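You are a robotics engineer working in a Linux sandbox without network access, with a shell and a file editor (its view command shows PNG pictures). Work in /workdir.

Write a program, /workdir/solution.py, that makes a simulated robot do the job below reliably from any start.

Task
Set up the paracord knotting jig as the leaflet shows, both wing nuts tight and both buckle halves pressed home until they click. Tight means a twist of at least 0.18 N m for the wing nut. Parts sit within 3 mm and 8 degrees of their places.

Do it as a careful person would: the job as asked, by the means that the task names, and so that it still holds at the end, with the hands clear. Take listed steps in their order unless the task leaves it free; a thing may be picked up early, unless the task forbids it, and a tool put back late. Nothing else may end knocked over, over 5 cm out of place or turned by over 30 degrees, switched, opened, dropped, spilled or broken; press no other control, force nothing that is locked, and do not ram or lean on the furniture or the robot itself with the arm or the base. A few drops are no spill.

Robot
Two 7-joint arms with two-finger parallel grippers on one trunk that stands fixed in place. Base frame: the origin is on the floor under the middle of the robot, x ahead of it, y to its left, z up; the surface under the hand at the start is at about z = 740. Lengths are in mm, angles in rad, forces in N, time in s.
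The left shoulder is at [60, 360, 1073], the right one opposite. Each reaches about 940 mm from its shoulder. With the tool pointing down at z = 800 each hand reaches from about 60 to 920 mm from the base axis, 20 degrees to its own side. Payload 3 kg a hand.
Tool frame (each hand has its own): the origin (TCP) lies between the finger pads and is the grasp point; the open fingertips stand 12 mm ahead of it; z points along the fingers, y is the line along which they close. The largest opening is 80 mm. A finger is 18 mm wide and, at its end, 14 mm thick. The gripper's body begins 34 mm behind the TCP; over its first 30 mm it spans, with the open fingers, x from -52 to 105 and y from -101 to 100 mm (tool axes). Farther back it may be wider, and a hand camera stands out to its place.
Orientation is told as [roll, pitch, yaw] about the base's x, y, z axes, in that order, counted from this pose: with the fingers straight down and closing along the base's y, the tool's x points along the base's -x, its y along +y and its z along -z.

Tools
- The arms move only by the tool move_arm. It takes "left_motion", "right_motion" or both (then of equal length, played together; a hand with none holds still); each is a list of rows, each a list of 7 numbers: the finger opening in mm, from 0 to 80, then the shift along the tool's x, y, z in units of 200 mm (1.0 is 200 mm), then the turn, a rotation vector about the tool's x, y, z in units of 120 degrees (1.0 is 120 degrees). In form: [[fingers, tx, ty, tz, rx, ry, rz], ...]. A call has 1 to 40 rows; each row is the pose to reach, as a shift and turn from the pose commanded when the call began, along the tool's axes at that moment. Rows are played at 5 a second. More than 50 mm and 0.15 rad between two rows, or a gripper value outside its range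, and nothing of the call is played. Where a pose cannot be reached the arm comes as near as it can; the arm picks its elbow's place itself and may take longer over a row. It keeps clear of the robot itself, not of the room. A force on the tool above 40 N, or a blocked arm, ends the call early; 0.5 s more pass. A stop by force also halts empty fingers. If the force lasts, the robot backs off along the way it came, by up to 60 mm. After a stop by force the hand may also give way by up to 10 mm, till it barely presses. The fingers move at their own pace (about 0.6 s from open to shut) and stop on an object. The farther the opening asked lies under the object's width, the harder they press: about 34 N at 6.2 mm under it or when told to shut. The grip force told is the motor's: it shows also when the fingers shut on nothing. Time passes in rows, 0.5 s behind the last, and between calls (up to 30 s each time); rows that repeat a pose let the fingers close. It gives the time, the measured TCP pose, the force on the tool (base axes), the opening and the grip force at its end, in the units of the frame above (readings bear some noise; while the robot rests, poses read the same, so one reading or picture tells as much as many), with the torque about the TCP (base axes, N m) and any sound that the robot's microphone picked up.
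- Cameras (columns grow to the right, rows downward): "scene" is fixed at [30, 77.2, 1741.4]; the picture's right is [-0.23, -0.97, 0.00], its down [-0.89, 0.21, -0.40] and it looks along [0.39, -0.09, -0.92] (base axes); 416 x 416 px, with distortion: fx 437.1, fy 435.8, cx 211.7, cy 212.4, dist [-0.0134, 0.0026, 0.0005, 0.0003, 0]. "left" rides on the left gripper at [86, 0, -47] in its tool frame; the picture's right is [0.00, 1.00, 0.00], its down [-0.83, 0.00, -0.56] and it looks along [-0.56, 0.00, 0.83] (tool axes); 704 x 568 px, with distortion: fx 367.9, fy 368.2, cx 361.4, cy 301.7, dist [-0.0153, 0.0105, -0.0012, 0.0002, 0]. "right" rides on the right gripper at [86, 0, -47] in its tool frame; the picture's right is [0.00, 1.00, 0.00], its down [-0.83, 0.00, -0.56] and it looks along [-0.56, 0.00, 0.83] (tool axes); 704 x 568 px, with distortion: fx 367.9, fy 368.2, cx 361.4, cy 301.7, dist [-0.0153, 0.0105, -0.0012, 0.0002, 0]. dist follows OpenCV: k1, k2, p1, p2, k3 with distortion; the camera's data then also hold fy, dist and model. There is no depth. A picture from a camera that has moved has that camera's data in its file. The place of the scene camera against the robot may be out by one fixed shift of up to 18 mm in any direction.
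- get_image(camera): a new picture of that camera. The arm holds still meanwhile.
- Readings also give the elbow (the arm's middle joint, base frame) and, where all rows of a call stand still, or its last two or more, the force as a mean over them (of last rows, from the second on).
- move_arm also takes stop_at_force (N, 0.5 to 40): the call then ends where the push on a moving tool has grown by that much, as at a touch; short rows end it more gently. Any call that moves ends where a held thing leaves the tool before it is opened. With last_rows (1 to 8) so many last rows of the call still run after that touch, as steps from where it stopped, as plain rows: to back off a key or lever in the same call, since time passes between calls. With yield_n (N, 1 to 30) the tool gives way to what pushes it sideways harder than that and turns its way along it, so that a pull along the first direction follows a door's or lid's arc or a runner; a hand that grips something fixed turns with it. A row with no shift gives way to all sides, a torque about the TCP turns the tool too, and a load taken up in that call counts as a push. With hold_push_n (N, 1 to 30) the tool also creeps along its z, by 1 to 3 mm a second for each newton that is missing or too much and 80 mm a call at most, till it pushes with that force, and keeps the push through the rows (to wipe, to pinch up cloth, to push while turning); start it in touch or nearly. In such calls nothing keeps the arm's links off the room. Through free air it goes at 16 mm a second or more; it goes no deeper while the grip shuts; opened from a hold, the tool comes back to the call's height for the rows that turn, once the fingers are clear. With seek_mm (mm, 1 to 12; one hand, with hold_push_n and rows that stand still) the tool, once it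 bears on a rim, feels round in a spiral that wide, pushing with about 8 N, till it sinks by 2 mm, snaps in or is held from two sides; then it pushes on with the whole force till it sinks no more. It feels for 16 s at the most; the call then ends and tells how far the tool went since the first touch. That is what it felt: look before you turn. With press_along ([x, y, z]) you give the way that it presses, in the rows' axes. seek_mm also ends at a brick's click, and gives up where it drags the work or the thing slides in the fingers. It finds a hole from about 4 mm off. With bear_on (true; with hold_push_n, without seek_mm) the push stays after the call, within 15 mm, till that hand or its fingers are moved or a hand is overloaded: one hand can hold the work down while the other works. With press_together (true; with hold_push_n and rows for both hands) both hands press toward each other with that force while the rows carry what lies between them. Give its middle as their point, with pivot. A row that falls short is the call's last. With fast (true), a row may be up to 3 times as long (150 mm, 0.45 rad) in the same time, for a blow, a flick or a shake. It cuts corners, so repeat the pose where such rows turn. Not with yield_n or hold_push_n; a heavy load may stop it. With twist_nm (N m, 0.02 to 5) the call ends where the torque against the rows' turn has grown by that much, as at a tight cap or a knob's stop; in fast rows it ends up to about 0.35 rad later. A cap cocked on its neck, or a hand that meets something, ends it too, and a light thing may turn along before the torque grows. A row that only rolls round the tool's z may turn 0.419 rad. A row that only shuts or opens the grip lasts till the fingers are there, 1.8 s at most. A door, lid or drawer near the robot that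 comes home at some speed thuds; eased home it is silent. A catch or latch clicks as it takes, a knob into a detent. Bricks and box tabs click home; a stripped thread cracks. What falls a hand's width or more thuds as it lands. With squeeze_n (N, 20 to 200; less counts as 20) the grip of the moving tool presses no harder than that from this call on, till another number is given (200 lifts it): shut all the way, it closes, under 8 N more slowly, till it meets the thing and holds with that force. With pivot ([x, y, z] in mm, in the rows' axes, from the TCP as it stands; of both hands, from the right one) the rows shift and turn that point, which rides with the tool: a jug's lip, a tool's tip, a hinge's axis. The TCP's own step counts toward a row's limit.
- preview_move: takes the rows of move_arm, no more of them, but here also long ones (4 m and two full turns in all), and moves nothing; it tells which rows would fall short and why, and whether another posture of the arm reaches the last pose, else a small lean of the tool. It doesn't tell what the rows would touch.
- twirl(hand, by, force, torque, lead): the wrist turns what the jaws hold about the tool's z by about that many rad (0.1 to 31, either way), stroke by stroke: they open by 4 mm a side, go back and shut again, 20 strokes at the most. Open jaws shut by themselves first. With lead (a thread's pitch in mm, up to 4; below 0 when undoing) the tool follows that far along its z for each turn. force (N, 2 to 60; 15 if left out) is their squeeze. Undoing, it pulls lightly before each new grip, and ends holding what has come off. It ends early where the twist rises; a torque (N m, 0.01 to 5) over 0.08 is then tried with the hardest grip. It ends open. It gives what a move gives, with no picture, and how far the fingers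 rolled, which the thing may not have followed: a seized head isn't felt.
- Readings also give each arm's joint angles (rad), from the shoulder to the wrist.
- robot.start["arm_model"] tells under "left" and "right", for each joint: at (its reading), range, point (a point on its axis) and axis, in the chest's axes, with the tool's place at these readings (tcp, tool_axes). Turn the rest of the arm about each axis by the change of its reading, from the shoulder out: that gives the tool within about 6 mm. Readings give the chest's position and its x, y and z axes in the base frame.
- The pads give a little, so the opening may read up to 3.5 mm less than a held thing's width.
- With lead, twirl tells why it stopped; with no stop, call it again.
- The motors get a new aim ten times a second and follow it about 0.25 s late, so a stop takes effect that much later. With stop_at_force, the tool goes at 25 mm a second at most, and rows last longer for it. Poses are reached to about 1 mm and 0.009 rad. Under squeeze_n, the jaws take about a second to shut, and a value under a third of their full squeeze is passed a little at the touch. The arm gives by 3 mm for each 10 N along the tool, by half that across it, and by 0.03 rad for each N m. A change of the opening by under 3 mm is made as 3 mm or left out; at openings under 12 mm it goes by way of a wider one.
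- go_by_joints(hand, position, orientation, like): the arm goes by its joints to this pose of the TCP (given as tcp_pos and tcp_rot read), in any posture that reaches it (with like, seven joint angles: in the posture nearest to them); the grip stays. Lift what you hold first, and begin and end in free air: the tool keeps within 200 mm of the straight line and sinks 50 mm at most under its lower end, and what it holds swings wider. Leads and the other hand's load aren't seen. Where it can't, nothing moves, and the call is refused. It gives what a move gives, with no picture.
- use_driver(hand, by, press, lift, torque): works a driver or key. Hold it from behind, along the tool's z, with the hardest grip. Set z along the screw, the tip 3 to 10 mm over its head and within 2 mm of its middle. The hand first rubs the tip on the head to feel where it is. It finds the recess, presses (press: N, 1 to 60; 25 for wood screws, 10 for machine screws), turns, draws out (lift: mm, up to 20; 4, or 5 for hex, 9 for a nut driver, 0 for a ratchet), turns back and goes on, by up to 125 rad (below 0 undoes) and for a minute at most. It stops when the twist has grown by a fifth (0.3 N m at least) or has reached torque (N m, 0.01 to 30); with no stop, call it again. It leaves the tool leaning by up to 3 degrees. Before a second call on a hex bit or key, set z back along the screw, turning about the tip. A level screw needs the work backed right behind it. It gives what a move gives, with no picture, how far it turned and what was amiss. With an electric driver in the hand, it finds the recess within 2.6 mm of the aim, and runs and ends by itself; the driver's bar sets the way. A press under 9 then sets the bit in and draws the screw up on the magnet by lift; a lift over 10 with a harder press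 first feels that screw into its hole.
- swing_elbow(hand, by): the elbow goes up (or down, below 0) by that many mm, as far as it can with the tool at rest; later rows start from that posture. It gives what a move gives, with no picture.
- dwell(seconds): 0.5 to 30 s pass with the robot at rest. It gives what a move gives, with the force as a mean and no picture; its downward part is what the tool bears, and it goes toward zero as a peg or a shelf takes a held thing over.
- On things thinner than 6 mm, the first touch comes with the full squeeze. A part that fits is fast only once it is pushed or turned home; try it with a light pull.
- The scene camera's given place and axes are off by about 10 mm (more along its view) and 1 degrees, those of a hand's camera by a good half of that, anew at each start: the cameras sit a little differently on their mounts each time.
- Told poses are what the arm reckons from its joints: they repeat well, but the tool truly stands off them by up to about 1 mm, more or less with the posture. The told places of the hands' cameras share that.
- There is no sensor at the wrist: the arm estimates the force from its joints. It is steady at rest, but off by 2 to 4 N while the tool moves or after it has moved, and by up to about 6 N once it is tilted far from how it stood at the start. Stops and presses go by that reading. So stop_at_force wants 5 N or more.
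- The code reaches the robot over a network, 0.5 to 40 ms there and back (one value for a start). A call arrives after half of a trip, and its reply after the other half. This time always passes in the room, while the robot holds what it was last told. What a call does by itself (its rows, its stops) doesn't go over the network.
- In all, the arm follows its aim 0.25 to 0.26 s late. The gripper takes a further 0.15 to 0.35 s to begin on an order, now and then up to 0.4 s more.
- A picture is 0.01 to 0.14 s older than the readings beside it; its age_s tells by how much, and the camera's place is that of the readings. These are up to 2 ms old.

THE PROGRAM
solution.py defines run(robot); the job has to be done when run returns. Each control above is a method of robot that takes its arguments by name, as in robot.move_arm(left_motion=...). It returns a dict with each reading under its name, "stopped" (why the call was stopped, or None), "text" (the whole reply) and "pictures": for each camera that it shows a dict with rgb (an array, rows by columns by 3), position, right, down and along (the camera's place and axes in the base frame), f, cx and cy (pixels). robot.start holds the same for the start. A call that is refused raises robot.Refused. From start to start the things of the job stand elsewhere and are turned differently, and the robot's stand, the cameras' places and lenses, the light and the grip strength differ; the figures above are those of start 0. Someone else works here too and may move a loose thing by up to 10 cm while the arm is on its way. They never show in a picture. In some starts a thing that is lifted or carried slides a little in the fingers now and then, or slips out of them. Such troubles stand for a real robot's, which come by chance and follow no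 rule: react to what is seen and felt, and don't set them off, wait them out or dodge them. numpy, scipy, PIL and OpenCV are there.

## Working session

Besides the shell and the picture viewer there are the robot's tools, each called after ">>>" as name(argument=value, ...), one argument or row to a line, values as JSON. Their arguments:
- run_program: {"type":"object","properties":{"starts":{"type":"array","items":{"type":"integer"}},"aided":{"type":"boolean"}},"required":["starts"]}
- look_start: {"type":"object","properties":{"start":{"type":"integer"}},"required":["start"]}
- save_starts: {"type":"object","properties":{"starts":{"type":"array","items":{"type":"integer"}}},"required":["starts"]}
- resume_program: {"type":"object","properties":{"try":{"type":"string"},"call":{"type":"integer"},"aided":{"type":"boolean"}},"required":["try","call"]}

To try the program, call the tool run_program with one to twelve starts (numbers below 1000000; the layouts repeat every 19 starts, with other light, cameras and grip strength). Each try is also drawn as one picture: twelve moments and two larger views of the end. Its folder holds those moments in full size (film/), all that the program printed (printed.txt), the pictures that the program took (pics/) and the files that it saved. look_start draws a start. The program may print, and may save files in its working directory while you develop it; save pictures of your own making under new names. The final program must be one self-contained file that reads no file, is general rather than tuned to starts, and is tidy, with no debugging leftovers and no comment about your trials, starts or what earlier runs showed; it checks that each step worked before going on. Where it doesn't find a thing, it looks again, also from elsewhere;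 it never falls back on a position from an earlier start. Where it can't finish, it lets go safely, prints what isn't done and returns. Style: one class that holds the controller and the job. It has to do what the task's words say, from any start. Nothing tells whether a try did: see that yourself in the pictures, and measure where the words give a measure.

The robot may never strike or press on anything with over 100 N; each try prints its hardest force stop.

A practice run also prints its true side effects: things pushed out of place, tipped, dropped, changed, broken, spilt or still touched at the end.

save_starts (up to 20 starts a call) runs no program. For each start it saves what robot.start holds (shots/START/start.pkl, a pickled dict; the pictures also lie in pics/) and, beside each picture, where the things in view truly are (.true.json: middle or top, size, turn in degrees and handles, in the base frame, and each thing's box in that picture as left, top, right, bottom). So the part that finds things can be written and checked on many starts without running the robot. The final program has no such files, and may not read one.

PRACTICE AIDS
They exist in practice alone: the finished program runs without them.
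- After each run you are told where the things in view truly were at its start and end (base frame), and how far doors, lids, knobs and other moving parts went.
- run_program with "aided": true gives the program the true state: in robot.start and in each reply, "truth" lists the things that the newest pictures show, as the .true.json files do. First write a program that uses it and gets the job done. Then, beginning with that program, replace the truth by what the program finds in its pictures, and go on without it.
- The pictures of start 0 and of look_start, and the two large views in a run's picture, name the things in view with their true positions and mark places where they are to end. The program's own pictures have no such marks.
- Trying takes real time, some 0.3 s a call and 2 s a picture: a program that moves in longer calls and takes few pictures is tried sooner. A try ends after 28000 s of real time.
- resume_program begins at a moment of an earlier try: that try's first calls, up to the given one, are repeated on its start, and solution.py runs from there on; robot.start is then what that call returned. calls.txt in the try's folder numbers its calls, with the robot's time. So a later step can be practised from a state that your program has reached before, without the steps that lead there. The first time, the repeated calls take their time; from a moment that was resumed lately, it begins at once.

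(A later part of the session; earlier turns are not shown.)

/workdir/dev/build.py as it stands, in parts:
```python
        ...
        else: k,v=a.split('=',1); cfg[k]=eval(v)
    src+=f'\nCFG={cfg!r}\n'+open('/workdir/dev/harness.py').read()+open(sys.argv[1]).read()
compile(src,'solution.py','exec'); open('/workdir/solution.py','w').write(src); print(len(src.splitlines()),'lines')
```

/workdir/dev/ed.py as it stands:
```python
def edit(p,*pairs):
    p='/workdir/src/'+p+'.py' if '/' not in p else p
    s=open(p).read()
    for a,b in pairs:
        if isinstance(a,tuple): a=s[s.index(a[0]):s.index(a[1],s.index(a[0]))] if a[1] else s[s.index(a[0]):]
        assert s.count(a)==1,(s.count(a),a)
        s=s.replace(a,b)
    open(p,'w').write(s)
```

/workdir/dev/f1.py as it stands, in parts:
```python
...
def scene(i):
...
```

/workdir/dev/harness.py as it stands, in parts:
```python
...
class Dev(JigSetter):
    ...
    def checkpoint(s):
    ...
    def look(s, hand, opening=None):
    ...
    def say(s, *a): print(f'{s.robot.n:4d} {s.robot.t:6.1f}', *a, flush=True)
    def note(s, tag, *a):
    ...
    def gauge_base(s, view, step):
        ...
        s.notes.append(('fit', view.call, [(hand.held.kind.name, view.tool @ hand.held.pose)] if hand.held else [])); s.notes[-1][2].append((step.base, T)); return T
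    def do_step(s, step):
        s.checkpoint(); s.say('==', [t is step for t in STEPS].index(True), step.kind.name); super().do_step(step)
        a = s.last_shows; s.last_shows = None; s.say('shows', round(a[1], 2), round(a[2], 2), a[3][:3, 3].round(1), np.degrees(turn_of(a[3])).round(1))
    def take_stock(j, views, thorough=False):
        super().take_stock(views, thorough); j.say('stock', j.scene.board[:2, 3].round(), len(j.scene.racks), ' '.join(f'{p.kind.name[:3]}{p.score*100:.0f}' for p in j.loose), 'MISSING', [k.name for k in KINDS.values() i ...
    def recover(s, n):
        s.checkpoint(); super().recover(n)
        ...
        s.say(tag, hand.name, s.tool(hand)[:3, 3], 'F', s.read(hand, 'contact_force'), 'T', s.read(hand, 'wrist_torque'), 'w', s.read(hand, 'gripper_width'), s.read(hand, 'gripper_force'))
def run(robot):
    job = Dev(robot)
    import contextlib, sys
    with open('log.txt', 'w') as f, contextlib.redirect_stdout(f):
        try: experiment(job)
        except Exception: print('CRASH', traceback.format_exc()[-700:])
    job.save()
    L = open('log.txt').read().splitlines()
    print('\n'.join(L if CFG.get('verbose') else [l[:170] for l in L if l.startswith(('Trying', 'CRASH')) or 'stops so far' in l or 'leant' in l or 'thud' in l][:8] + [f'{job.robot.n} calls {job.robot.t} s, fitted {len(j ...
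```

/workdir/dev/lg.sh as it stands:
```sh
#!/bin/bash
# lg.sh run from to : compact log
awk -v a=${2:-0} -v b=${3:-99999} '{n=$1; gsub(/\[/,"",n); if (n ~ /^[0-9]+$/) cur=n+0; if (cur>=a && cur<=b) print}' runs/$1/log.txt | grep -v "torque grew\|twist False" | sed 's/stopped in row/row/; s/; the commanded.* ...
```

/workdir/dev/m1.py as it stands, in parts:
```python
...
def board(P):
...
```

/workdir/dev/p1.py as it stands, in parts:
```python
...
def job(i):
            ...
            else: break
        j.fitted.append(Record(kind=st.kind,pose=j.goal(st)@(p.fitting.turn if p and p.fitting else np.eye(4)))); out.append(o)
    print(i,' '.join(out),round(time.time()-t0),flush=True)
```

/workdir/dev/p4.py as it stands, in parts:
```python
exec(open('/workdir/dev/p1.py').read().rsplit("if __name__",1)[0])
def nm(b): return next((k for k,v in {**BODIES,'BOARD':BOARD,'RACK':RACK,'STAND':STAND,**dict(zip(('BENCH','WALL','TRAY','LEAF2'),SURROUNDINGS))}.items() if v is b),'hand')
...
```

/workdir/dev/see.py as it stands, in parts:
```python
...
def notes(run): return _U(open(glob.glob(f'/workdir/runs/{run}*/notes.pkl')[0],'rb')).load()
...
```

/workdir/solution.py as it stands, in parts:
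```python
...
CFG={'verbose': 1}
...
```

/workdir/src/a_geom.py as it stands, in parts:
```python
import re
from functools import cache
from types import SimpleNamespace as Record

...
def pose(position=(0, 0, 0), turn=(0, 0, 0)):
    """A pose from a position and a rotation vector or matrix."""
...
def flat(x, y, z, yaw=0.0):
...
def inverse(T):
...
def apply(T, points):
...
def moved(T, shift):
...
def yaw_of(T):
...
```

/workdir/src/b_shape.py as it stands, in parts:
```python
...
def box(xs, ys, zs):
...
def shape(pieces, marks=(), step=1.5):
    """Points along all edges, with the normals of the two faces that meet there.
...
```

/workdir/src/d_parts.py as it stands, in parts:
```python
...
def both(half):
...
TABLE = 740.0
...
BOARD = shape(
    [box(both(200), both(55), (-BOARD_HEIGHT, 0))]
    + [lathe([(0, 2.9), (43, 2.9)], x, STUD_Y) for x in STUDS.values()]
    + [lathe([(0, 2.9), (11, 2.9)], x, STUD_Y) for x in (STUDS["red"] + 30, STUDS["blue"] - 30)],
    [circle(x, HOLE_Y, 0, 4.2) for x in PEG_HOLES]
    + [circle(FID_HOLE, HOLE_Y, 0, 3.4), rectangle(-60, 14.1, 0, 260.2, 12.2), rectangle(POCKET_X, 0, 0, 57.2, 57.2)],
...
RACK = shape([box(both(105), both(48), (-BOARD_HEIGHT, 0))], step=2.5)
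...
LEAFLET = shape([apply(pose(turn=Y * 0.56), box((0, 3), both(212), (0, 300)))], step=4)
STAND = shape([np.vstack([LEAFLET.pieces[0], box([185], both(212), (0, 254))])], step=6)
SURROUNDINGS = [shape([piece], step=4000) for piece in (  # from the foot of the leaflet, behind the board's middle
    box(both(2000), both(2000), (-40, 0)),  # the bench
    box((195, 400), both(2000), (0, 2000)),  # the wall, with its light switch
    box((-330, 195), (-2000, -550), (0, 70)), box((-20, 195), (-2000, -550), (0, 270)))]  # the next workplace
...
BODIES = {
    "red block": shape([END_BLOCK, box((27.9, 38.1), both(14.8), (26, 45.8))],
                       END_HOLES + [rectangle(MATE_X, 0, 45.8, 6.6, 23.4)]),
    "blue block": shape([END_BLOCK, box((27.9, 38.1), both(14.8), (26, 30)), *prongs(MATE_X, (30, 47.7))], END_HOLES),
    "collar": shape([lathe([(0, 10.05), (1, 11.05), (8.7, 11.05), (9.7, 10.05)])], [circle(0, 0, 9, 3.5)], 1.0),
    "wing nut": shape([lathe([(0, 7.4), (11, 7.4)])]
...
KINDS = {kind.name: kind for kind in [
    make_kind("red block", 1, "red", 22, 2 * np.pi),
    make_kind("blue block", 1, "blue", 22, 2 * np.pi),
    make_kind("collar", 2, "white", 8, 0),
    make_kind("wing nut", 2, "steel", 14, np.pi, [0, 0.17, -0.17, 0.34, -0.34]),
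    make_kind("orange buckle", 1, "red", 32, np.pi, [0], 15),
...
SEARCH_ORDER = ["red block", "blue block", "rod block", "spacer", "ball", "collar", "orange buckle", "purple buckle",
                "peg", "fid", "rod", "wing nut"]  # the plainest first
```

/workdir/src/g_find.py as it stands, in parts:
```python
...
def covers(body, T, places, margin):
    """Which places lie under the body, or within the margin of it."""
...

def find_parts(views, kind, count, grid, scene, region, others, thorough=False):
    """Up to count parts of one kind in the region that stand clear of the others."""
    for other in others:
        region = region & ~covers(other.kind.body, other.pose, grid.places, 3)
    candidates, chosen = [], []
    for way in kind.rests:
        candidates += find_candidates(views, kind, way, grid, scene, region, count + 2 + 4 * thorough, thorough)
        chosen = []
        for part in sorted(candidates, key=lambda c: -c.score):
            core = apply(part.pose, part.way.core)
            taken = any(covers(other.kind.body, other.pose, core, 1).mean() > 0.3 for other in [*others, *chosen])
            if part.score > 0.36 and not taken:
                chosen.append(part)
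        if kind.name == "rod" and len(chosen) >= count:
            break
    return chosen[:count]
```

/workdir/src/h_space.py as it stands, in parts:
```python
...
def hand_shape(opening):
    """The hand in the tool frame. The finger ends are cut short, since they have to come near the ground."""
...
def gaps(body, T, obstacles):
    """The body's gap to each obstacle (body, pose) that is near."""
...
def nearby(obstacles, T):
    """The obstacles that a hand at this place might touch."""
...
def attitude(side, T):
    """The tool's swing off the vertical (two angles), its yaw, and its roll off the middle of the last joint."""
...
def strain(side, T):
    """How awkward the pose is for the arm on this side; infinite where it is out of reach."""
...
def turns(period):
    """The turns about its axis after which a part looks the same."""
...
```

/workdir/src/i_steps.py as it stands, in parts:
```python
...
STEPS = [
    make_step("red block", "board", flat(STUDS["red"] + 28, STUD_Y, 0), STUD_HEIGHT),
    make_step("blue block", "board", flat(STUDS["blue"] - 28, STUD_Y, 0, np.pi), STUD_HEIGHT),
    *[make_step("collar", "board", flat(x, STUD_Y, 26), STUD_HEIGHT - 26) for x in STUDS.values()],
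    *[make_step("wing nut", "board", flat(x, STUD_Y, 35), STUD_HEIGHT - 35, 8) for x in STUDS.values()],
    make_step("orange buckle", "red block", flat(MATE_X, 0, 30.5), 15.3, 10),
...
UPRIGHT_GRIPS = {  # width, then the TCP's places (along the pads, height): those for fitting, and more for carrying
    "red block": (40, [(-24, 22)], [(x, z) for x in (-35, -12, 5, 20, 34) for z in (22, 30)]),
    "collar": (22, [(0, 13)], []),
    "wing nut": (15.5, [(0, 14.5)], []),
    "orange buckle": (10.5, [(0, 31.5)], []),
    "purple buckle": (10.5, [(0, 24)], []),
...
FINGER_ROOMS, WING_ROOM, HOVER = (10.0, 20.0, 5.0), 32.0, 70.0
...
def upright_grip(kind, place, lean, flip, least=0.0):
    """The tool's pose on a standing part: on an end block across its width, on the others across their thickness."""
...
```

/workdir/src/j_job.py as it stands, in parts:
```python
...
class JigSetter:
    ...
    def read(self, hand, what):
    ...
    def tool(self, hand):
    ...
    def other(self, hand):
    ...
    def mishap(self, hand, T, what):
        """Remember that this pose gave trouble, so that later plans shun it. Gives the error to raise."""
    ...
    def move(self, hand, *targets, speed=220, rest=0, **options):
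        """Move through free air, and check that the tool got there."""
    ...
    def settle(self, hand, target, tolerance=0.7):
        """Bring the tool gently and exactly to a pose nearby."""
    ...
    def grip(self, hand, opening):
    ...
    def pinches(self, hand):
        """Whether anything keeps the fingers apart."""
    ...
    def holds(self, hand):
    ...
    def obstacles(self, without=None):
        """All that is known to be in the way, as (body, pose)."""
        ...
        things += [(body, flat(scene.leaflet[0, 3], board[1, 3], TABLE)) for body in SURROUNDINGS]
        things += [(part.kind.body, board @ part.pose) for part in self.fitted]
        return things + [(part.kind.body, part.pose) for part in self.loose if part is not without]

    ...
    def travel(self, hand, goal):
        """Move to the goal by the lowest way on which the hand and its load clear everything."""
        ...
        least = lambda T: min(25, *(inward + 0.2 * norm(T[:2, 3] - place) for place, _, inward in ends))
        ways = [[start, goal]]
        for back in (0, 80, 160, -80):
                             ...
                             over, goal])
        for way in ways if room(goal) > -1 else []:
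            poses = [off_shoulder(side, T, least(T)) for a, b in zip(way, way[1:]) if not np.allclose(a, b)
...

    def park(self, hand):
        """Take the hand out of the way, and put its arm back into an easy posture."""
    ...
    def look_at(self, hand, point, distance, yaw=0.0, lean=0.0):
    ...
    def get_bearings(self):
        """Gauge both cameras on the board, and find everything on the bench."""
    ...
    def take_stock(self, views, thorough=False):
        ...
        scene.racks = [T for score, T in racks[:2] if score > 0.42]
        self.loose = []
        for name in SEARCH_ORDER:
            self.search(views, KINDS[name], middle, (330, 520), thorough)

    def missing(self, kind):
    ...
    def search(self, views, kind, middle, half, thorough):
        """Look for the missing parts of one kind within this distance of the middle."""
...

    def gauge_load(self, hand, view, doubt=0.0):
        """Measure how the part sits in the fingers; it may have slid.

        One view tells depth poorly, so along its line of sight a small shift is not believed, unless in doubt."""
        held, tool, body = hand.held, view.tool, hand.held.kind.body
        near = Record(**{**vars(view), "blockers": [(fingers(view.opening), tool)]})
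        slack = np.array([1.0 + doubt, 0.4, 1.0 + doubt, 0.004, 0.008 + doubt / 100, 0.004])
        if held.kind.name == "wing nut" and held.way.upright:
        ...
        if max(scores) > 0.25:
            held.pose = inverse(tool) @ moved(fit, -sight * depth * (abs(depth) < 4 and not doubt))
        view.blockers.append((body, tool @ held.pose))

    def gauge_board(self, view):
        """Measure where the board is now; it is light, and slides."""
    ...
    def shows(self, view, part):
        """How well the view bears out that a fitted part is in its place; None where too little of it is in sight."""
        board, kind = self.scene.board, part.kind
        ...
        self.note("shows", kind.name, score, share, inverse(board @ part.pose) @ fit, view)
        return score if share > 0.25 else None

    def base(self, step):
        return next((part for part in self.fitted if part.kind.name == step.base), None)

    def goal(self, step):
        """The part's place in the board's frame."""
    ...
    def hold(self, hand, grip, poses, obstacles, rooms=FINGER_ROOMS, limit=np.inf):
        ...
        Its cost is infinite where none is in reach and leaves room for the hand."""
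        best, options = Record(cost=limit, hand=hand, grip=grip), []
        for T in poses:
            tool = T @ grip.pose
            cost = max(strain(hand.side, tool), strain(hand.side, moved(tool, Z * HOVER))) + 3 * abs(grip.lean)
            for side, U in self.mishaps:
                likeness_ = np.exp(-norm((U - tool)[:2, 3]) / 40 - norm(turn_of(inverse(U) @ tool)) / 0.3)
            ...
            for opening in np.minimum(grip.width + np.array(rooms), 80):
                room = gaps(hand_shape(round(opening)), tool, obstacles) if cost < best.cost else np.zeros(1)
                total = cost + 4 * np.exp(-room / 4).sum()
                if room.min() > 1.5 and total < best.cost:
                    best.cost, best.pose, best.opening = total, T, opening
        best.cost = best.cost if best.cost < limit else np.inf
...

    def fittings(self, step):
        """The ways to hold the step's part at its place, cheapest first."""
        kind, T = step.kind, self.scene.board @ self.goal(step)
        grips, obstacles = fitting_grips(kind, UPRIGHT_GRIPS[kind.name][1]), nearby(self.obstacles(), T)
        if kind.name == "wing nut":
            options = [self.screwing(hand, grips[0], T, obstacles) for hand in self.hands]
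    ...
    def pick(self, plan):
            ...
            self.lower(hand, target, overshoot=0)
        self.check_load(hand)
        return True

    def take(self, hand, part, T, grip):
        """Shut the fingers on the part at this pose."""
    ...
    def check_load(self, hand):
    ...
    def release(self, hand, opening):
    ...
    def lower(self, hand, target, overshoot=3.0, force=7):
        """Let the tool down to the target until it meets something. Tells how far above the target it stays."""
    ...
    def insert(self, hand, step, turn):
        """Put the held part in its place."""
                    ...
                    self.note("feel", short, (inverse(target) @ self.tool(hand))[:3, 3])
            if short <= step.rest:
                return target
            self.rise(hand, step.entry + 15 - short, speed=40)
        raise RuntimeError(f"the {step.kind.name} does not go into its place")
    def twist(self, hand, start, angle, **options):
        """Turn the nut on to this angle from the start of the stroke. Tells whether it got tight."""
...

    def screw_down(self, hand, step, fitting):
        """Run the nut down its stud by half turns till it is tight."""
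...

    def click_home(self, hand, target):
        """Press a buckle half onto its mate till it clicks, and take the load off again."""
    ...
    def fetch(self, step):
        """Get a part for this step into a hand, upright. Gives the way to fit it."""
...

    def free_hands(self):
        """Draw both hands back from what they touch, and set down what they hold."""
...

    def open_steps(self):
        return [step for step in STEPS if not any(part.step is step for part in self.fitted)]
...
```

View /workdir/dev/v/a.png

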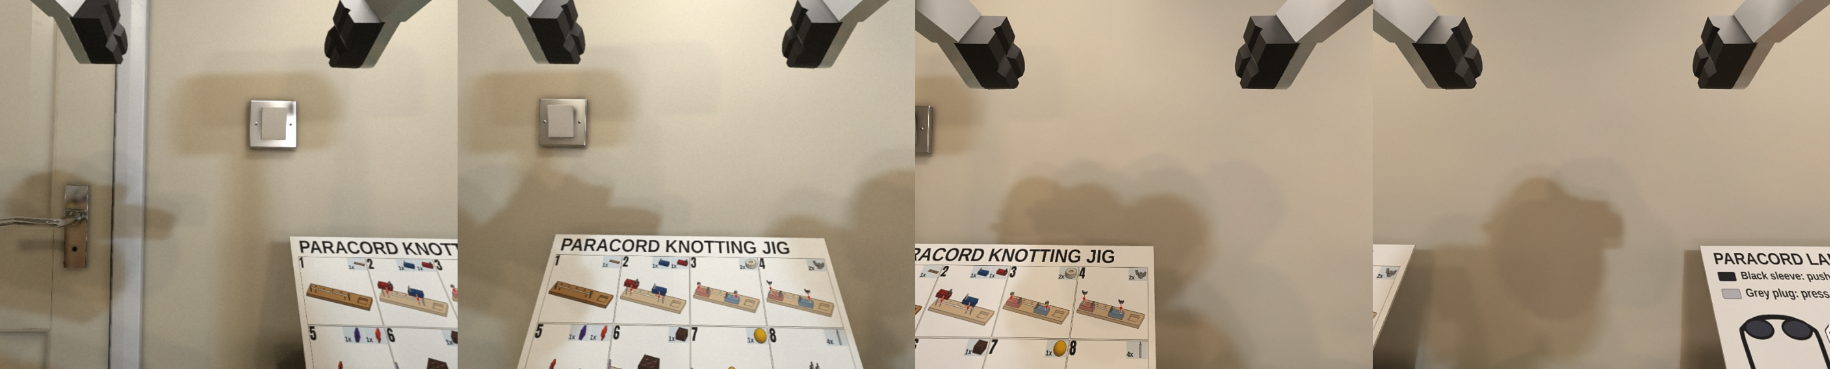

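```bash
cd /workdir && export OMP_NUM_THREADS=1 OPENBLAS_NUM_THREADS=1 && grep -h "press\|unload\|strokes" runs/030_start[13]/log.txt | cut -c1-110; cat > /tmp/e.py <<'E'
exec(open('dev/ed.py').read())
edit('d_parts',("STAND = shape([np.vstack([LEAFLET.pieces[0], box([185], both(212), (0, 254))])], step=6)","STAND = shape([*LEAFLET.pieces, box((0, 185), both(212), (0, 3))], step=4)"),
("box((195, 400)","box((196, 400)"))
edit('j_job',
(("        ways = [[start, goal]]","        for way in ways if"),'''        ways, (front, middle) = [[start, goal]], self.scene.leaflet[:2, 3]
        for aside, back, rise in product((0, 60), (0, 80, 160, -80), (0, 30, 60, 100, 150)):
            first, last = (moved(T, Y * aside * np.sign(T[1, 3] - middle) * (T[0, 3] > front)) for T in (start, goal))
            up, over = (moved(T, Z * (max(start[2, 3], goal[2, 3]) + rise - T[2, 3])) for T in (first, last))
            x = max(up[0, 3], over[0, 3]) - back
            across = [moved(T, X * (x - T[0, 3]) * (back < 0 or x < T[0, 3])) for T in (up, over)]
            ways.append([start, first, up, *across, over, last, goal])
'''),
("                if room.min() > 1.5 and total < best.cost:\n","                if room.min() > 1.5 and total < best.cost and gaps(hand_body, moved(tool, Z * HOVER), obstacles).min() > 5:\n"),
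("                room = gaps(hand_shape(round(opening)), tool, obstacles) if","                hand_body = hand_shape(round(opening))\n                room = gaps(hand_body, tool, obstacles) if"),
("""        self.loose = []
        for name in SEARCH_ORDER:
            self.search(views, KINDS[name], middle, (330, 520), thorough)
""","""        former, self.loose = self.loose, []
        for name in SEARCH_ORDER:
            self.search(views, KINDS[name], middle, (330, 520), thorough)
        for part in former:  # one that did not show this time gets a closer look later
            if self.missing(part.kind) and not overlaps(part, self.loose):
                self.loose.append(part)
"""),
("def gauge_load(self, hand, view, doubt=0.0):","def gauge_load(self, hand, view):"),
("a small shift is not believed, unless in doubt.","a small shift is not believed."),
("np.array([1.0 + doubt, 0.4, 1.0 + doubt, 0.004, 0.008 + doubt / 100, 0.004])","np.array([1.0, 0.4, 1.0, 0.004, 0.008, 0.004])"),
("(abs(depth) < 4 and not doubt)","(abs(depth) < 6)"),
("""grip=grip)
        self.check_load(hand)
""","""grip=grip)
        if not self.holds(hand):
            self.note("width", self.read(hand, "gripper_width"), hand.held.width, self.tool(hand)[:3, 3])
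            raise self.mishap(hand, hand.aim, f"the {hand.name} hand missed the {part.kind.name}")
"""),
("""            if short <= step.rest:
                return target
""","""            self.check_load(hand)
            if short <= step.rest:
                return target
"""),
(("    def screw_down(","    def click_home"),'''    def take_nut(self, hand, start):
        """Shut the fingers on the hub of a nut on its stud; they turn its wings into line. Tells whether they hold it."""
        width = UPRIGHT_GRIPS["wing nut"][0]
        for angle in (0, np.pi / 2):
            self.move(hand, start @ pose(turn=Z * angle), rest=1)
            self.settle(hand, hand.aim)
            if abs(self.grip(hand, width - 9) - width) < 3.5:
                return True
            self.grip(hand, width + WING_ROOM)
        return False

    def screw_down(self, nut, fitting):
        """Run the nut down its stud by half turns till it is tight."""
        hand, step = fitting.hand, nut.step
        for stroke in range(24):
            if stroke % 4 == 0:
                start = self.gauge_base(self.look(hand, fitting.opening), step) @ step.place @ fitting.turn @ fitting.grip.pose
            if not self.take_nut(hand, start):
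                break
            tight = self.twist(hand, start, np.pi)
            self.grip(hand, fitting.opening)
            if tight:
                nut.pose = step.place @ flat(0, 0, 0, yaw_of(inverse(self.scene.board) @ hand.aim @ inverse(fitting.grip.pose)))
                self.note("strokes", stroke)
                return
        self.fitted = [part for part in self.fitted if part is not nut]
        raise RuntimeError("the wing nut does not get tight")

'''),
(("    def do_step(","    def free_hands"),'''    def put_in(self, step):
        """Fetch a part and put it in its place; a nut gets its first half turn. Gives the way it was held."""
        fitting = self.fetch(step)
        hand, self.clicked = fitting.hand, False
        target = self.insert(hand, step, fitting.turn)
        if "buckle" in step.kind.name:
            self.click_home(hand, target)
        hand.held = None
        self.fitted.append(Record(kind=step.kind, pose=self.goal(step) @ fitting.turn, step=step, done=False))
        if step.kind.name == "wing nut":
            self.twist(hand, hand.aim, np.pi, hold_push_n=4)
        self.grip(hand, fitting.opening)
        return fitting

    def go_back_to(self, part):
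        """Bring an open hand to a part that is in its place. Gives the way to hold it."""
        fitting = self.fittings(part.step, part)[0]
        self.park(self.other(fitting.hand))
        fitting.hand.opening = fitting.opening
        self.travel(fitting.hand, moved(fitting.pose @ fitting.grip.pose, Z * 45))
        self.gauge_board(self.look(fitting.hand))
        self.settle(fitting.hand, self.scene.board @ self.goal(part.step) @ fitting.turn @ fitting.grip.pose)
        return fitting

    def do_step(self, step):
        """Do one step of the leaflet, or what is left of it, and look whether the part sits in its place."""
        fitting = self.go_back_to(self.part_at(step)) if self.part_at(step) else self.put_in(step)
        hand, part = fitting.hand, self.part_at(step)
        if step.kind.name == "wing nut":
            self.screw_down(part, fitting)
        part.done = True
        self.rise(hand, 55)
        self.check_places([self.look(hand)], [part])

    def check_places(self, views, parts):
        """Strike off the fitted parts that the views do not show in their places."""
        scores = [[] for _ in parts]
        for view in views:
            self.gauge_board(view)
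            for part, found in zip(parts, scores):
                found += self.shows(view, part)
        gone = [part for part, found in zip(parts, scores) if max(found, default=1) < 0.0]
        self.fitted = [part for part in self.fitted if not any(part is other for other in gone)]
        if gone:
            raise RuntimeError(f"the {gone[0].kind.name} is not in its place")

    def inspect(self):
        """Look at the whole jig from both ends."""
        views = []
        for hand in self.hands:
            self.park(self.other(hand))
            views += [self.look_at(hand, self.scene.board[:3, 3] + (0, hand.side * aside, 30), 230, 0, lean)
                      for aside, lean in ((150, 0), (60, -0.4))]
        self.check_places(views, self.fitted)

'''),
("; None where too little of it is in sight.","; empty where too little of it is in sight."),
("return score if share > 0.25 else None","return [score] * int(share > 0.25)"),
("    def base(self, step):",'''    def part_at(self, step):
        return next((part for part in self.fitted if part.step is step), None)

    def base(self, step):'''),
("def fittings(self, step):","def fittings(self, step, part=None):"),
("nearby(self.obstacles(), T)\n","nearby(self.obstacles(part), T)\n"),
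("board @ part.pose) for part in self.fitted]\n        return things","board @ part.pose) for part in self.fitted if part is not without]\n        return things"),
(("    def open_steps(self)","def run(robot)"),'''    def withdraw(self):
        """Leave the hands empty and clear. Where that fails, a load is set down right under the hand."""
        try:
            self.free_hands()
        except (RuntimeError, self.robot.Refused):
            for hand in self.hands:
                with suppress(RuntimeError, self.robot.Refused):
                    if self.pinches(hand):
                        self.lower(hand, moved(hand.aim, Z * (TABLE + 15 - hand.aim[2, 3])))
                        self.release(hand, hand.held.width + 10)
                    self.rise(hand, max(900 - hand.aim[2, 3], 0), speed=40)

    def open_steps(self):
        return [step for step in STEPS if not (self.part_at(step) and self.part_at(step).done)]

    def run(self):
        failures, inspected = 0, False
        for _ in range(5 * len(STEPS)):
            try:
                if self.scene.mat is None:
                    self.get_bearings()
                elif failures:
                    self.recover(failures)
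                if self.open_steps():
                    self.do_step(self.open_steps()[0])
                else:
                    self.inspect()
                    inspected = True
                failures = 0
            except (RuntimeError, self.robot.Refused) as trouble:
                print(f"Trouble: {trouble}")
                failures += 1
            if inspected or failures == 8:
                break
        if self.scene.leaflet is not None:
            self.withdraw()
        for name in dict.fromkeys(step.kind.name for step in self.open_steps()):
            print(f"Not done: {name}")
        print("The jig is set up." if inspected else "The job is not finished.")


'''),
)
edit('a_geom',("from functools import cache\n","from contextlib import suppress\nfrom functools import cache\nfrom itertools import product\n"))
edit('g_find',("def find_parts(",'''def overlaps(part, others):
    """Whether the part takes up much the same ground as one of the others."""
    core = apply(part.pose, part.way.core)
    return any(covers(other.kind.body, other.pose, core, 1).mean() > 0.3 for other in others)


def find_parts('''),
(("            core = apply(part.pose, part.way.core)\n            taken","                chosen.append"),"            if part.score > 0.36 and not overlaps(part, [*others, *chosen]):\n"))
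edit('dev/harness.py',("('Trying', 'CRASH')","('Trouble', 'CRASH', 'Not done')"),
("        s.checkpoint(); s.say('==', [t is step for t in STEPS].index(True), step.kind.name); super().do_step(step)\n","        s.checkpoint(); s.say('==', [t is step for t in STEPS].index(True), step.kind.name); s.last_shows = None; super().do_step(step)\n"),
("    def recover(s, n):","""    def check_places(s, views, parts):
        s.notes.append(('fitted', views[-1].call, [v.call for v in views], s.scene.board, [(p.step, p.pose) for p in s.fitted])); super().check_places(views, parts)
    def recover(s, n):"""),
("L if CFG.get('verbose') else [l[:170] for l in L if l.startswith(('Trouble', 'CRASH', 'Not done')) or 'stops so far' in l or 'leant' in l or 'thud' in l][:8]","L if CFG.get('verbose') else [l[:130] for l in L if l.startswith(('Trouble', 'CRASH', 'Not done')) or 'leant' in l][:9]"))
edit('dev/p1.py',("pose=j.goal(st)@(p.fitting.turn if p and p.fitting else np.eye(4))))","step=st,pose=j.goal(st)@(p.fitting.turn if p and p.fitting else np.eye(4))))"))
E
python /tmp/e.py && (python dev/p1.py 9 1 > /tmp/p_a.txt 2>&1 &  python dev/p1.py 15 14 > /tmp/p_b.txt 2>&1; wait; cat /tmp/p_a.txt /tmp/p_b.txt); cat > dev/x6.py <<'E'
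def experiment(j):
    if CFG.get('recover'): j.recover(CFG['recover'])
    j.run()
E
python dev/build.py dev/x6.py
```

```text
 265  528.0 strokes 12 True
 408  834.9 strokes 12 True
 492 1003.2 press 18 True 0.47 [-7.3, -0.2, 15.9]
 493 1005.0 unload 0.47 [-3.0, -1.5, 2.2]
 589 1175.0 press 18 True 5.28 [-5.2, -6.9, 18.7]
 590 1176.8 unload 5.28 [-0.2, -0.8, 2.5]
 249  504.8 strokes 12 True
 388  816.0 strokes 11 True
 435  896.5 press 18 True 0.79 [-6.1, -4.8, 17.5]
 436  898.2 unload 0.79 [0.0, -0.3, 1.8]
 470  951.9 press 18 True 10.99 [-7.7, 6.2, 18.8]
 471  953.6 unload 10.99 [-1.2, 1.3, 1.3]
9 red:l blu:l>>r col:r col:r win:l+50>l win:r-44(10)>l ora:r-18>>r+30 pur:l rod:l bal:l rod:l rod:l rod:l rod:l spa:r peg:l peg:r peg:l-35 peg:l(9) fid:r 34
1 red:l blu:l col:l col:l win:l+35>l win:l+18>>r+35>l ora:r>>r+30 pur:r>>l rod:r bal:r rod:l rod:l rod:l rod:l spa:l peg:l peg:l peg:l-18 peg:l-35 fid:l 35
15 red:l blu:l col:r col:l win:r+50>r win:rn-44(15)>l ora:l+30 pur:r rod:l bal:l rod:l rod:l rod:l rod:l spa:r+18>>l peg:l peg:l-18 peg:l-18 peg:FAIL the peg cannot be reached fid:r 34
14 red:l blu:l col:r col:l win:l+35>r win:l>>r+35>l ora:l+30 pur:r>>r rod:l bal:l rod:l rod:l rod:l rod:l spa:l peg:l peg:l peg:l+18 peg:l+35 fid:r 43
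1706 lines
```

```bash
cd /workdir && export OMP_NUM_THREADS=1 OPENBLAS_NUM_THREADS=1 && cat > dev/p4.py <<'E'
exec(open('/workdir/dev/p1.py').read().rsplit("if __name__",1)[0])
def nm(b): return next((k for k,v in {**BODIES,'BOARD':BOARD,'RACK':RACK,'STAND':STAND,**dict(zip(('BENCH','WALL','TRAY','LEAF2'),SURROUNDINGS))}.items() if v is b),'hand')
j=job(15); p=next(p for p in j.loose if p.kind.name=='peg' and p.pose[0,3]>700); j.loose=[p]; O=nearby(j.obstacles(p),p.pose); res=[]
print(j.scene.leaflet[:3,3],p.pose[:3,3])
for h in j.hands:
  for lean in (0,.18,.35,.52,.7,-.18,-.35,-.52,-.7):
   for z in (27,36):
    g=upright_grip(p.kind,(0,z),lean,0)
    for T in p.pose@turns(0):
        tool=T@g.pose; s=max(strain(h.side,tool),strain(h.side,moved(tool,Z*70)))
        if s<99:
            gp=[[(round(float(gaps(hand_shape(round(g.width+10)),moved(tool,Z*u),[o]).min()),1),nm(o[0])) for o in O if nm(o[0])!='BENCH'] for u in (0,70)]
            res.append((min(gp[0]),min(gp[1]),h.name,lean,z,round(float(attitude(h.side,tool)[0][2]),2)))
for r in sorted(res,key=lambda r:-r[0][0])[:7]: print(r)
E
python dev/p4.py
```

```text
[594.05 146.04 740.  ] [722.93 412.68 739.95]
((1.2, 'STAND'), (-17.0, 'STAND'), 'left', 0, 36, 0.26)
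((1.0, 'STAND'), (-13.0, 'STAND'), 'left', 0, 27, 0.26)
((-0.3, 'STAND'), (-25.2, 'STAND'), 'left', 0, 36, -0.0)
((-0.5, 'STAND'), (-22.2, 'STAND'), 'left', 0, 27, -0.0)
((-3.1, 'STAND'), (-29.9, 'STAND'), 'left', 0.18, 27, -0.0)
((-5.0, 'STAND'), (-31.8, 'STAND'), 'left', 0, 27, -0.26)
((-5.0, 'STAND'), (-25.1, 'STAND'), 'left', 0.18, 36, 0.26)
```

>>> run_program(
  starts=[0,2,4,5,6,7],
)

```text
start 0: the program ran to its end; ended at 1551 s after 772 calls; force stops 0; side effects: none; picture: runs/032_start0/film.png
truly, at the start (base frame, mm): jig board middle [560.0, -25.0, 772.0], turned -90.0 degrees; red end block middle [354.0, 149.0, 763.0], turned 40.0 degrees; nylon collar middle [442.0, 92.0, 744.0], turned 72.0 degrees; blue end block middle [413.0, -186.0, 764.0], turned 4.0 degrees; nylon collar middle [332.0, 57.0, 744.0], turned 97.0 degrees; rod block middle [450.0, 14.0, 758.0], turned -136.0 degrees; knotting rod middle [585.0, 307.0, 792.0], turned -85.0 degrees; cord peg middle [365.0, 291.0, 760.0], turned 89.0 degrees; knotting rod middle [589.0, 259.0, 792.0], turned -85.0 degrees; cord peg middle [565.0, 360.0, 760.0], turned -7.0 degrees; knotting rod middle [535.0, 303.0, 792.0], turned -85.0 degrees; cord peg middle [449.0, 190.0, 760.0], turned -49.0 degrees; knotting rod middle [539.0, 255.0, 792.0], turned -85.0 degrees; cord peg middle [345.0, -116.0, 760.0], turned 5.0 degrees; core ball middle [352.0, -338.0, 754.0], turned -83.0 degrees; rod spacer middle [403.0, -102.0, 745.0], turned 164.0 degrees
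truly, at the end (base frame, mm): jig board middle [560.0, -28.0, 772.0], turned -89.0 degrees; red end block middle [535.0, 119.0, 783.0], turned -89.0 degrees; blue end block middle [540.0, -73.0, 784.0], turned 91.0 degrees; nylon collar middle [540.0, -101.0, 790.0], turned -9.0 degrees; rod block middle [563.0, -178.0, 764.0], turned -89.0 degrees; knotting rod middle [578.0, -192.0, 809.0], turned -172.0 degrees; cord peg middle [365.0, 291.0, 760.0], turned 89.0 degrees; knotting rod middle [578.0, -163.0, 809.0], turned -53.0 degrees; cord peg middle [429.0, -12.0, 747.0], turned 55.0 degrees; knotting rod middle [550.0, -192.0, 809.0], turned 143.0 degrees; knotting rod middle [548.0, -164.0, 809.0], turned -39.0 degrees; cord peg middle [599.0, -32.0, 766.0], turned -8.0 degrees; core ball middle [563.0, -178.0, 795.0], turned -96.0 degrees; rod spacer middle [564.0, -178.0, 849.0], turned -178.0 degrees; lacing fid middle [645.0, -345.0, 784.0], turned -94.0 degrees; hollow buckle middle [539.0, -40.0, 808.0], turned 92.0 degrees
Trouble: the left hand missed the collar
Trouble: no clear way for the right hand
Trouble: the right hand did not get there: stopped in row 9 (right hand): the held thing left the tool; the commanded pose is now 
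Trouble: the board is not where it was
Trouble: the left hand did not get there: stopped in row 5 (left hand): the force on the tool changed by as much as was asked; the
Trouble: the left hand did not get there: stopped in row 9 (left hand): the force on the tool changed by as much as was asked; the
Trouble: the left hand did not get there: stopped in row 8 (left hand): the force on the tool changed by as much as was asked; the
Trouble: the left hand did not get there: stopped in row 8 (left hand): the force on the tool changed by as much as was asked; the
Trouble: the left hand did not get there: stopped in row 8 (left hand): the force on the tool changed by as much as was asked; the
772 calls 1551.0 s, fitted 16

start 2: the program ran to its end; ended at 1599 s after 813 calls; force stops 0; side effects: none; picture: runs/032_start2/film.png
truly, at the start (base frame, mm): jig board middle [560.0, -25.0, 772.0], turned -90.0 degrees; red end block middle [369.0, 104.0, 763.0], turned -79.0 degrees; nylon collar middle [687.0, 267.0, 744.0], turned 94.0 degrees; blue end block middle [426.0, -219.0, 764.0], turned -123.0 degrees; nylon collar middle [455.0, -126.0, 744.0], turned -155.0 degrees; rod block middle [409.0, 5.0, 758.0], turned -95.0 degrees; knotting rod middle [560.0, 299.0, 792.0], turned -90.0 degrees; cord peg middle [351.0, 194.0, 760.0], turned -122.0 degrees; knotting rod middle [560.0, 251.0, 792.0], turned -90.0 degrees; cord peg middle [478.0, 362.0, 760.0], turned 105.0 degrees; knotting rod middle [510.0, 299.0, 792.0], turned -90.0 degrees; cord peg middle [670.0, 350.0, 760.0], turned -91.0 degrees; knotting rod middle [510.0, 251.0, 792.0], turned -90.0 degrees; cord peg middle [437.0, 93.0, 760.0], turned -46.0 degrees; core ball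 middle [544.0, -465.0, 754.0], turned 12.0 degrees; rod spacer middle [387.0, -82.0, 745.0], turned 91.0 degrees
truly, at the end (base frame, mm): jig board middle [561.0, -25.0, 772.0], turned -89.0 degrees; red end block middle [538.0, 121.0, 783.0], turned -89.0 degrees; nylon collar middle [537.0, 149.0, 790.0], turned 95.0 degrees; blue end block middle [540.0, -71.0, 784.0], turned 91.0 degrees; nylon collar middle [541.0, -99.0, 790.0], turned -154.0 degrees; rod block middle [564.0, -176.0, 764.0], turned 1.0 degrees; knotting rod middle [549.0, -162.0, 809.0], turned 170.0 degrees; cord peg middle [598.0, 80.0, 766.0], turned -121.0 degrees; knotting rod middle [550.0, -190.0, 809.0], turned -58.0 degrees; cord peg middle [597.0, 136.0, 766.0], turned -165.0 degrees; knotting rod middle [578.0, -161.0, 809.0], turned 136.0 degrees; cord peg middle [600.0, -30.0, 766.0], turned -91.0 degrees; knotting rod middle [579.0, -190.0, 809.0], turned -44.0 degrees; cord peg middle [598.0, 25.0, 766.0], turned -49.0 degrees; core ball middle [564.0, -176.0, 795.0], turned 57.0 degrees; rod spacer middle [564.0, -176.0, 849.0], turned 91.0 degrees
Trouble: the right hand did not get there: stopped in row 17 (right hand): the held thing left the tool; the commanded pose is now
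Trouble: the rod block was not found
Trouble: its place cannot be reached
813 calls 1598.7 s, fitted 20

start 4: the program ran to its end; ended at 1403 s after 726 calls; force stops 0; side effects: none; picture: runs/032_start4/film.png
truly, at the start (base frame, mm): jig board middle [560.0, -25.0, 772.0], turned -90.0 degrees; red end block middle [355.0, 134.0, 763.0], turned 124.0 degrees; nylon collar middle [432.0, 185.0, 744.0], turned -138.0 degrees; blue end block middle [367.0, -153.0, 764.0], turned -141.0 degrees; nylon collar middle [463.0, -1.0, 744.0], turned -158.0 degrees; rod block middle [374.0, -37.0, 758.0], turned 41.0 degrees; knotting rod middle [560.0, 299.0, 792.0], turned -90.0 degrees; cord peg middle [423.0, 100.0, 760.0], turned -120.0 degrees; knotting rod middle [560.0, 251.0, 792.0], turned -90.0 degrees; cord peg middle [607.0, 366.0, 760.0], turned -134.0 degrees; knotting rod middle [510.0, 299.0, 792.0], turned -90.0 degrees; cord peg middle [432.0, 139.0, 760.0], turned -82.0 degrees; knotting rod middle [510.0, 251.0, 792.0], turned -90.0 degrees; cord peg middle [687.0, 336.0, 760.0], turned -160.0 degrees; core ball middle [635.0, -356.0, 754.0], turned -77.0 degrees; rod spacer middle [462.0, -67.0, 745.0], turned 176.0 degrees
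truly, at the end (base frame, mm): jig board middle [561.0, -27.0, 772.0], turned -89.0 degrees; red end block middle [536.0, 119.0, 783.0], turned -89.0 degrees; nylon collar middle [535.0, 148.0, 790.0], turned -106.0 degrees; blue end block middle [539.0, -72.0, 784.0], turned 91.0 degrees; nylon collar middle [540.0, -100.0, 790.0], turned 97.0 degrees; rod block middle [563.0, -178.0, 764.0], turned 91.0 degrees; knotting rod middle [578.0, -192.0, 809.0], turned -179.0 degrees; cord peg middle [597.0, 79.0, 766.0], turned 17.0 degrees; knotting rod middle [577.0, -164.0, 809.0], turned -59.0 degrees; cord peg middle [598.0, 23.0, 766.0], turned -163.0 degrees; knotting rod middle [548.0, -193.0, 809.0], turned 136.0 degrees; cord peg middle [596.0, 133.0, 766.0], turned -81.0 degrees; knotting rod middle [548.0, -164.0, 809.0], turned -44.0 degrees; cord peg middle [599.0, -32.0, 766.0], turned -114.0 degrees; core ball middle [563.0, -178.0, 795.0], turned -106.0 degrees; rod spacer middle [563.0, -178.0, 849.0], turned -180.0 degrees
Trouble: the left hand missed the wing nut
726 calls 1403.0 s, fitted 20

start 5: the program ran to its end; ended at 1426 s after 740 calls; force stops 0; side effects: none; picture: runs/032_start5/film.png
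truly, at the start (base frame, mm): jig board middle [510.0, 25.0, 772.0], turned -90.0 degrees; red end block middle [298.0, 174.0, 763.0], turned -97.0 degrees; nylon collar middle [358.0, -90.0, 744.0], turned 37.0 degrees; blue end block middle [304.0, -151.0, 764.0], turned -13.0 degrees; nylon collar middle [296.0, -28.0, 744.0], turned 40.0 degrees; rod block middle [395.0, 68.0, 758.0], turned 35.0 degrees; knotting rod middle [510.0, 349.0, 792.0], turned -90.0 degrees; cord peg middle [406.0, 172.0, 760.0], turned 137.0 degrees; knotting rod middle [510.0, 301.0, 792.0], turned -90.0 degrees; cord peg middle [693.0, 357.0, 760.0], turned -148.0 degrees; knotting rod middle [460.0, 349.0, 792.0], turned -90.0 degrees; cord peg middle [293.0, 308.0, 760.0], turned 112.0 degrees; knotting rod middle [460.0, 301.0, 792.0], turned -90.0 degrees; cord peg middle [350.0, 202.0, 760.0], turned -28.0 degrees; core ball middle [453.0, -359.0, 754.0], turned 58.0 degrees; rod spacer middle [307.0, 67.0, 745.0], turned 25.0 degrees
truly, at the end (base frame, mm): jig board middle [509.0, 21.0, 772.0], turned -89.0 degrees; red end block middle [483.0, 167.0, 783.0], turned -90.0 degrees; nylon collar middle [489.0, -52.0, 790.0], turned 8.0 degrees; blue end block middle [488.0, -24.0, 784.0], turned 92.0 degrees; nylon collar middle [483.0, 195.0, 790.0], turned 87.0 degrees; rod block middle [513.0, -129.0, 764.0], turned 91.0 degrees; knotting rod middle [528.0, -143.0, 809.0], turned -178.0 degrees; cord peg middle [546.0, 72.0, 766.0], turned 153.0 degrees; knotting rod middle [527.0, -114.0, 809.0], turned -58.0 degrees; cord peg middle [543.0, 182.0, 766.0], turned -101.0 degrees; knotting rod middle [499.0, -143.0, 809.0], turned 136.0 degrees; cord peg middle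 [545.0, 128.0, 766.0], turned 114.0 degrees; knotting rod middle [499.0, -114.0, 809.0], turned -29.0 degrees; cord peg middle [547.0, 18.0, 766.0], turned -28.0 degrees; core ball middle [513.0, -129.0, 795.0], turned 60.0 degrees; rod spacer middle [514.0, -128.0, 849.0], turned 2.0 degrees
Trouble: the left hand missed the wing nut
740 calls 1425.7 s, fitted 20

start 6: the program ran to its end; ended at 210 s after 124 calls; force stops 0; side effects: none; picture: runs/032_start6/film.png
truly, at the start (base frame, mm): jig board middle [710.0, 25.0, 772.0], turned -90.0 degrees; red end block middle [521.0, 215.0, 763.0], turned 176.0 degrees; nylon collar middle [844.0, 294.0, 744.0], turned 140.0 degrees; blue end block middle [565.0, -151.0, 764.0], turned -124.0 degrees; nylon collar middle [479.0, 4.0, 744.0], turned 88.0 degrees; rod block middle [542.0, -16.0, 758.0], turned -101.0 degrees; knotting rod middle [710.0, 349.0, 792.0], turned -90.0 degrees; cord peg middle [579.0, 50.0, 760.0], turned -61.0 degrees; knotting rod middle [710.0, 301.0, 792.0], turned -90.0 degrees; cord peg middle [535.0, 421.0, 760.0], turned -18.0 degrees; knotting rod middle [660.0, 349.0, 792.0], turned -90.0 degrees; cord peg middle [487.0, 126.0, 760.0], turned -140.0 degrees; knotting rod middle [660.0, 301.0, 792.0], turned -90.0 degrees; cord peg middle [579.0, 415.0, 760.0], turned -171.0 degrees; core ball middle [498.0, -235.0, 754.0], turned -138.0 degrees; rod spacer middle [591.0, 119.0, 745.0], turned -45.0 degrees
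truly, at the end (base frame, mm): jig board middle [710.0, 25.0, 772.0], turned -90.0 degrees; red end block middle [521.0, 215.0, 763.0], turned 176.0 degrees; nylon collar middle [844.0, 294.0, 744.0], turned 140.0 degrees; blue end block middle [565.0, -151.0, 764.0], turned -124.0 degrees; rod block middle [542.0, -16.0, 758.0], turned -101.0 degrees; knotting rod middle [710.0, 349.0, 792.0], turned -90.0 degrees; cord peg middle [579.0, 50.0, 760.0], turned -61.0 degrees; knotting rod middle [710.0, 301.0, 792.0], turned -90.0 degrees; knotting rod middle [660.0, 349.0, 792.0], turned -90.0 degrees; knotting rod middle [660.0, 301.0, 792.0], turned -90.0 degrees; core ball middle [498.0, -235.0, 754.0], turned -138.0 degrees; rod spacer middle [591.0, 119.0, 745.0], turned -45.0 degrees; lacing fid middle [710.0, -253.0, 784.0], turned -90.0 degrees; pronged buckle middle [678.0, -392.0, 745.0], turned 118.0 degrees; wing nut middle [613.0, -62.0, 748.0], turned -16.0 degrees; hollow buckle middle [799.0, -280.0, 745.0], turned -70.0 degrees
Trouble: the left arm is at the end of its reach
Trouble: the left arm is at the end of its reach
Trouble: the left arm is at the end of its reach
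Trouble: the left arm is at the end of its reach
Trouble: the left arm is at the end of its reach
Trouble: the left arm is at the end of its reach
Trouble: the left arm is at the end of its reach
Trouble: the left arm is at the end of its reach
Not done: red block
124 calls 209.7 s, fitted 0

start 7: the program ran to its end; ended at 1444 s after 749 calls; force stops 0; side effects: none; picture: runs/032_start7/film.png
truly, at the start (base frame, mm): jig board middle [510.0, 25.0, 772.0], turned -90.0 degrees; red end block middle [276.0, 108.0, 763.0], turned -89.0 degrees; nylon collar middle [298.0, 248.0, 744.0], turned 65.0 degrees; blue end block middle [282.0, -154.0, 764.0], turned 87.0 degrees; nylon collar middle [422.0, -358.0, 744.0], turned 22.0 degrees; rod block middle [363.0, 161.0, 758.0], turned 10.0 degrees; knotting rod middle [510.0, 349.0, 792.0], turned -90.0 degrees; cord peg middle [379.0, 232.0, 760.0], turned 153.0 degrees; knotting rod middle [510.0, 301.0, 792.0], turned -90.0 degrees; cord peg middle [303.0, 379.0, 760.0], turned 41.0 degrees; knotting rod middle [460.0, 349.0, 792.0], turned -90.0 degrees; cord peg middle [422.0, 226.0, 760.0], turned 36.0 degrees; knotting rod middle [460.0, 301.0, 792.0], turned -90.0 degrees; cord peg middle [645.0, 362.0, 760.0], turned 53.0 degrees; core ball middle [390.0, -130.0, 754.0], turned 86.0 degrees; rod spacer middle [310.0, -10.0, 745.0], turned 7.0 degrees
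truly, at the end (base frame, mm): jig board middle [509.0, 22.0, 772.0], turned -91.0 degrees; red end block middle [490.0, 169.0, 783.0], turned -91.0 degrees; nylon collar middle [485.0, -50.0, 790.0], turned 31.0 degrees; blue end block middle [486.0, -22.0, 784.0], turned 89.0 degrees; nylon collar middle [491.0, 197.0, 790.0], turned -9.0 degrees; rod block middle [506.0, -129.0, 764.0], turned -91.0 degrees; knotting rod middle [492.0, -114.0, 809.0], turned 178.0 degrees; cord peg middle [548.0, 71.0, 766.0], turned 149.0 degrees; knotting rod middle [491.0, -142.0, 809.0], turned -61.0 degrees; cord peg middle [550.0, 181.0, 766.0], turned -55.0 degrees; knotting rod middle [521.0, -114.0, 809.0], turned 134.0 degrees; cord peg middle [549.0, 126.0, 766.0], turned -146.0 degrees; knotting rod middle [521.0, -144.0, 809.0], turned -46.0 degrees; cord peg middle [547.0, 16.0, 766.0], turned 52.0 degrees; core ball middle [506.0, -129.0, 795.0], turned 161.0 degrees; rod spacer middle [506.0, -128.0, 849.0], turned -2.0 degrees
   [646 move_arm] the left wrist leant on something, up to 7 N
   [647 move_arm] the left wrist leant on something, up to 7 N
   [648 move_arm] the left wrist leant on something, up to 7 N
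   [649 move_arm] the left wrist leant on something, up to 30 N / stops so far: 1 / stopped in row 5 (left hand): the arm was bloc
   [650 move_arm] the left tool went since the first touch: [-8.1, -0.5, 8.8] / the left wrist leant on something, up to 47 N / st
   [651 move_arm] the left tool went since the first touch: [-7.6, 0.1, -2.0] / the left wrist leant on something, up to 47 N / st
Trouble: no clear way for the left hand
   [653 move_arm] the left wrist leant on something, up to 4 N
749 calls 1444.5 s, fitted 20
```

```bash
cd /workdir; dev/lg.sh 032_start7 630 700 190; echo; dev/lg.sh 032_start6 0 60 190
```

```text
 632 1221.4 shows 0.56 0.88 [0.1 0.1 -0.4] [0.5 0. -0. ]
 632 1221.4 == 18 peg
 632 1221.4 plan peg [303. 379. 740.] left cost 5.78 lean -0.35 yaw -0.00
 645 1245.2 load 0.36 [-3.56 0.06 12.57] [0. -23.5 0. ] -1.8
 [646 move_arm] the left wrist leant on something, up to 7 N
 [647 move_arm] the left wrist leant on something, up to 7 N
 [648 move_arm] the left wrist leant on something, up to 7 N
 [649 move_arm] the left wrist leant on something, up to 30 N / stops so far: 1 / row 5 (left hand): the arm was blocked (hand on something outside)
 649 1251.1 lower 12.17 [7.93 -0.33 -9.25]
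 [650 move_arm] the left went: [-8.1, -0.5, 8.8] / the left wrist leant on something, up to 47 N / stops so far: 2 / row 3 (left hand): the arm was blocked (hand on something outside)
 650 1253.2 feel 19.87 [18.66 -1.19 -9.67]
 [651 move_arm] the left went: [-7.6, 0.1, -2.0] / the left wrist leant on something, up to 47 N / stops so far: 3 / row 3 (left hand): the arm was blocked (hand on something outside)
 651 1258.3 feel 8.57 [15.07 -1.52 2.51]
Trouble: no clear way for the left hand
 [653 move_arm] the left wrist leant on something, up to 4 N
 681 1302.8 stock [508. 22.] 2 peg65 fid79 MISSING []
 681 1302.8 == 18 peg
 681 1302.8 plan peg [366. -3. 747.] left cost 4.87 lean 0.00 yaw -0.29
 694 1337.0 load 0.55 [0.05 0.06 -0.09] [-0. -0.3 -0. ] -0.1

 6 5.9 found 0.66 0.43 [788.79 22.56 740. ]
 [15 move_arm] left hand out of reach, approached as far as the arm can: row 7 (row 7: the arm is stretched; short by 10.0 mm and 0.14 rad)
Trouble: the left arm is at the end of its reach
 21 32.5 found 0.62 0.41 [788.75 22.55 740. ]
 [30 move_arm] left hand out of reach, approached as far as the arm can: row 7 (row 7: the arm is stretched; short by 10.0 mm and 0.122 rad)
Trouble: the left arm is at the end of its reach
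 36 58.2 found 0.64 0.42 [788.71 22.72 740. ]
 [45 move_arm] left hand out of reach, approached as far as the arm can: row 7 (row 7: the arm is stretched; short by 10.0 mm and 0.14 rad)
Trouble: the left arm is at the end of its reach
 51 84.6 found 0.64 0.41 [788.71 22.25 740. ]
 [60 move_arm] left hand out of reach, approached as far as the arm can: row 7 (row 7: the arm is stretched; short by 10.0 mm and 0.14 rad)
Trouble: the left arm is at the end of its reach
```

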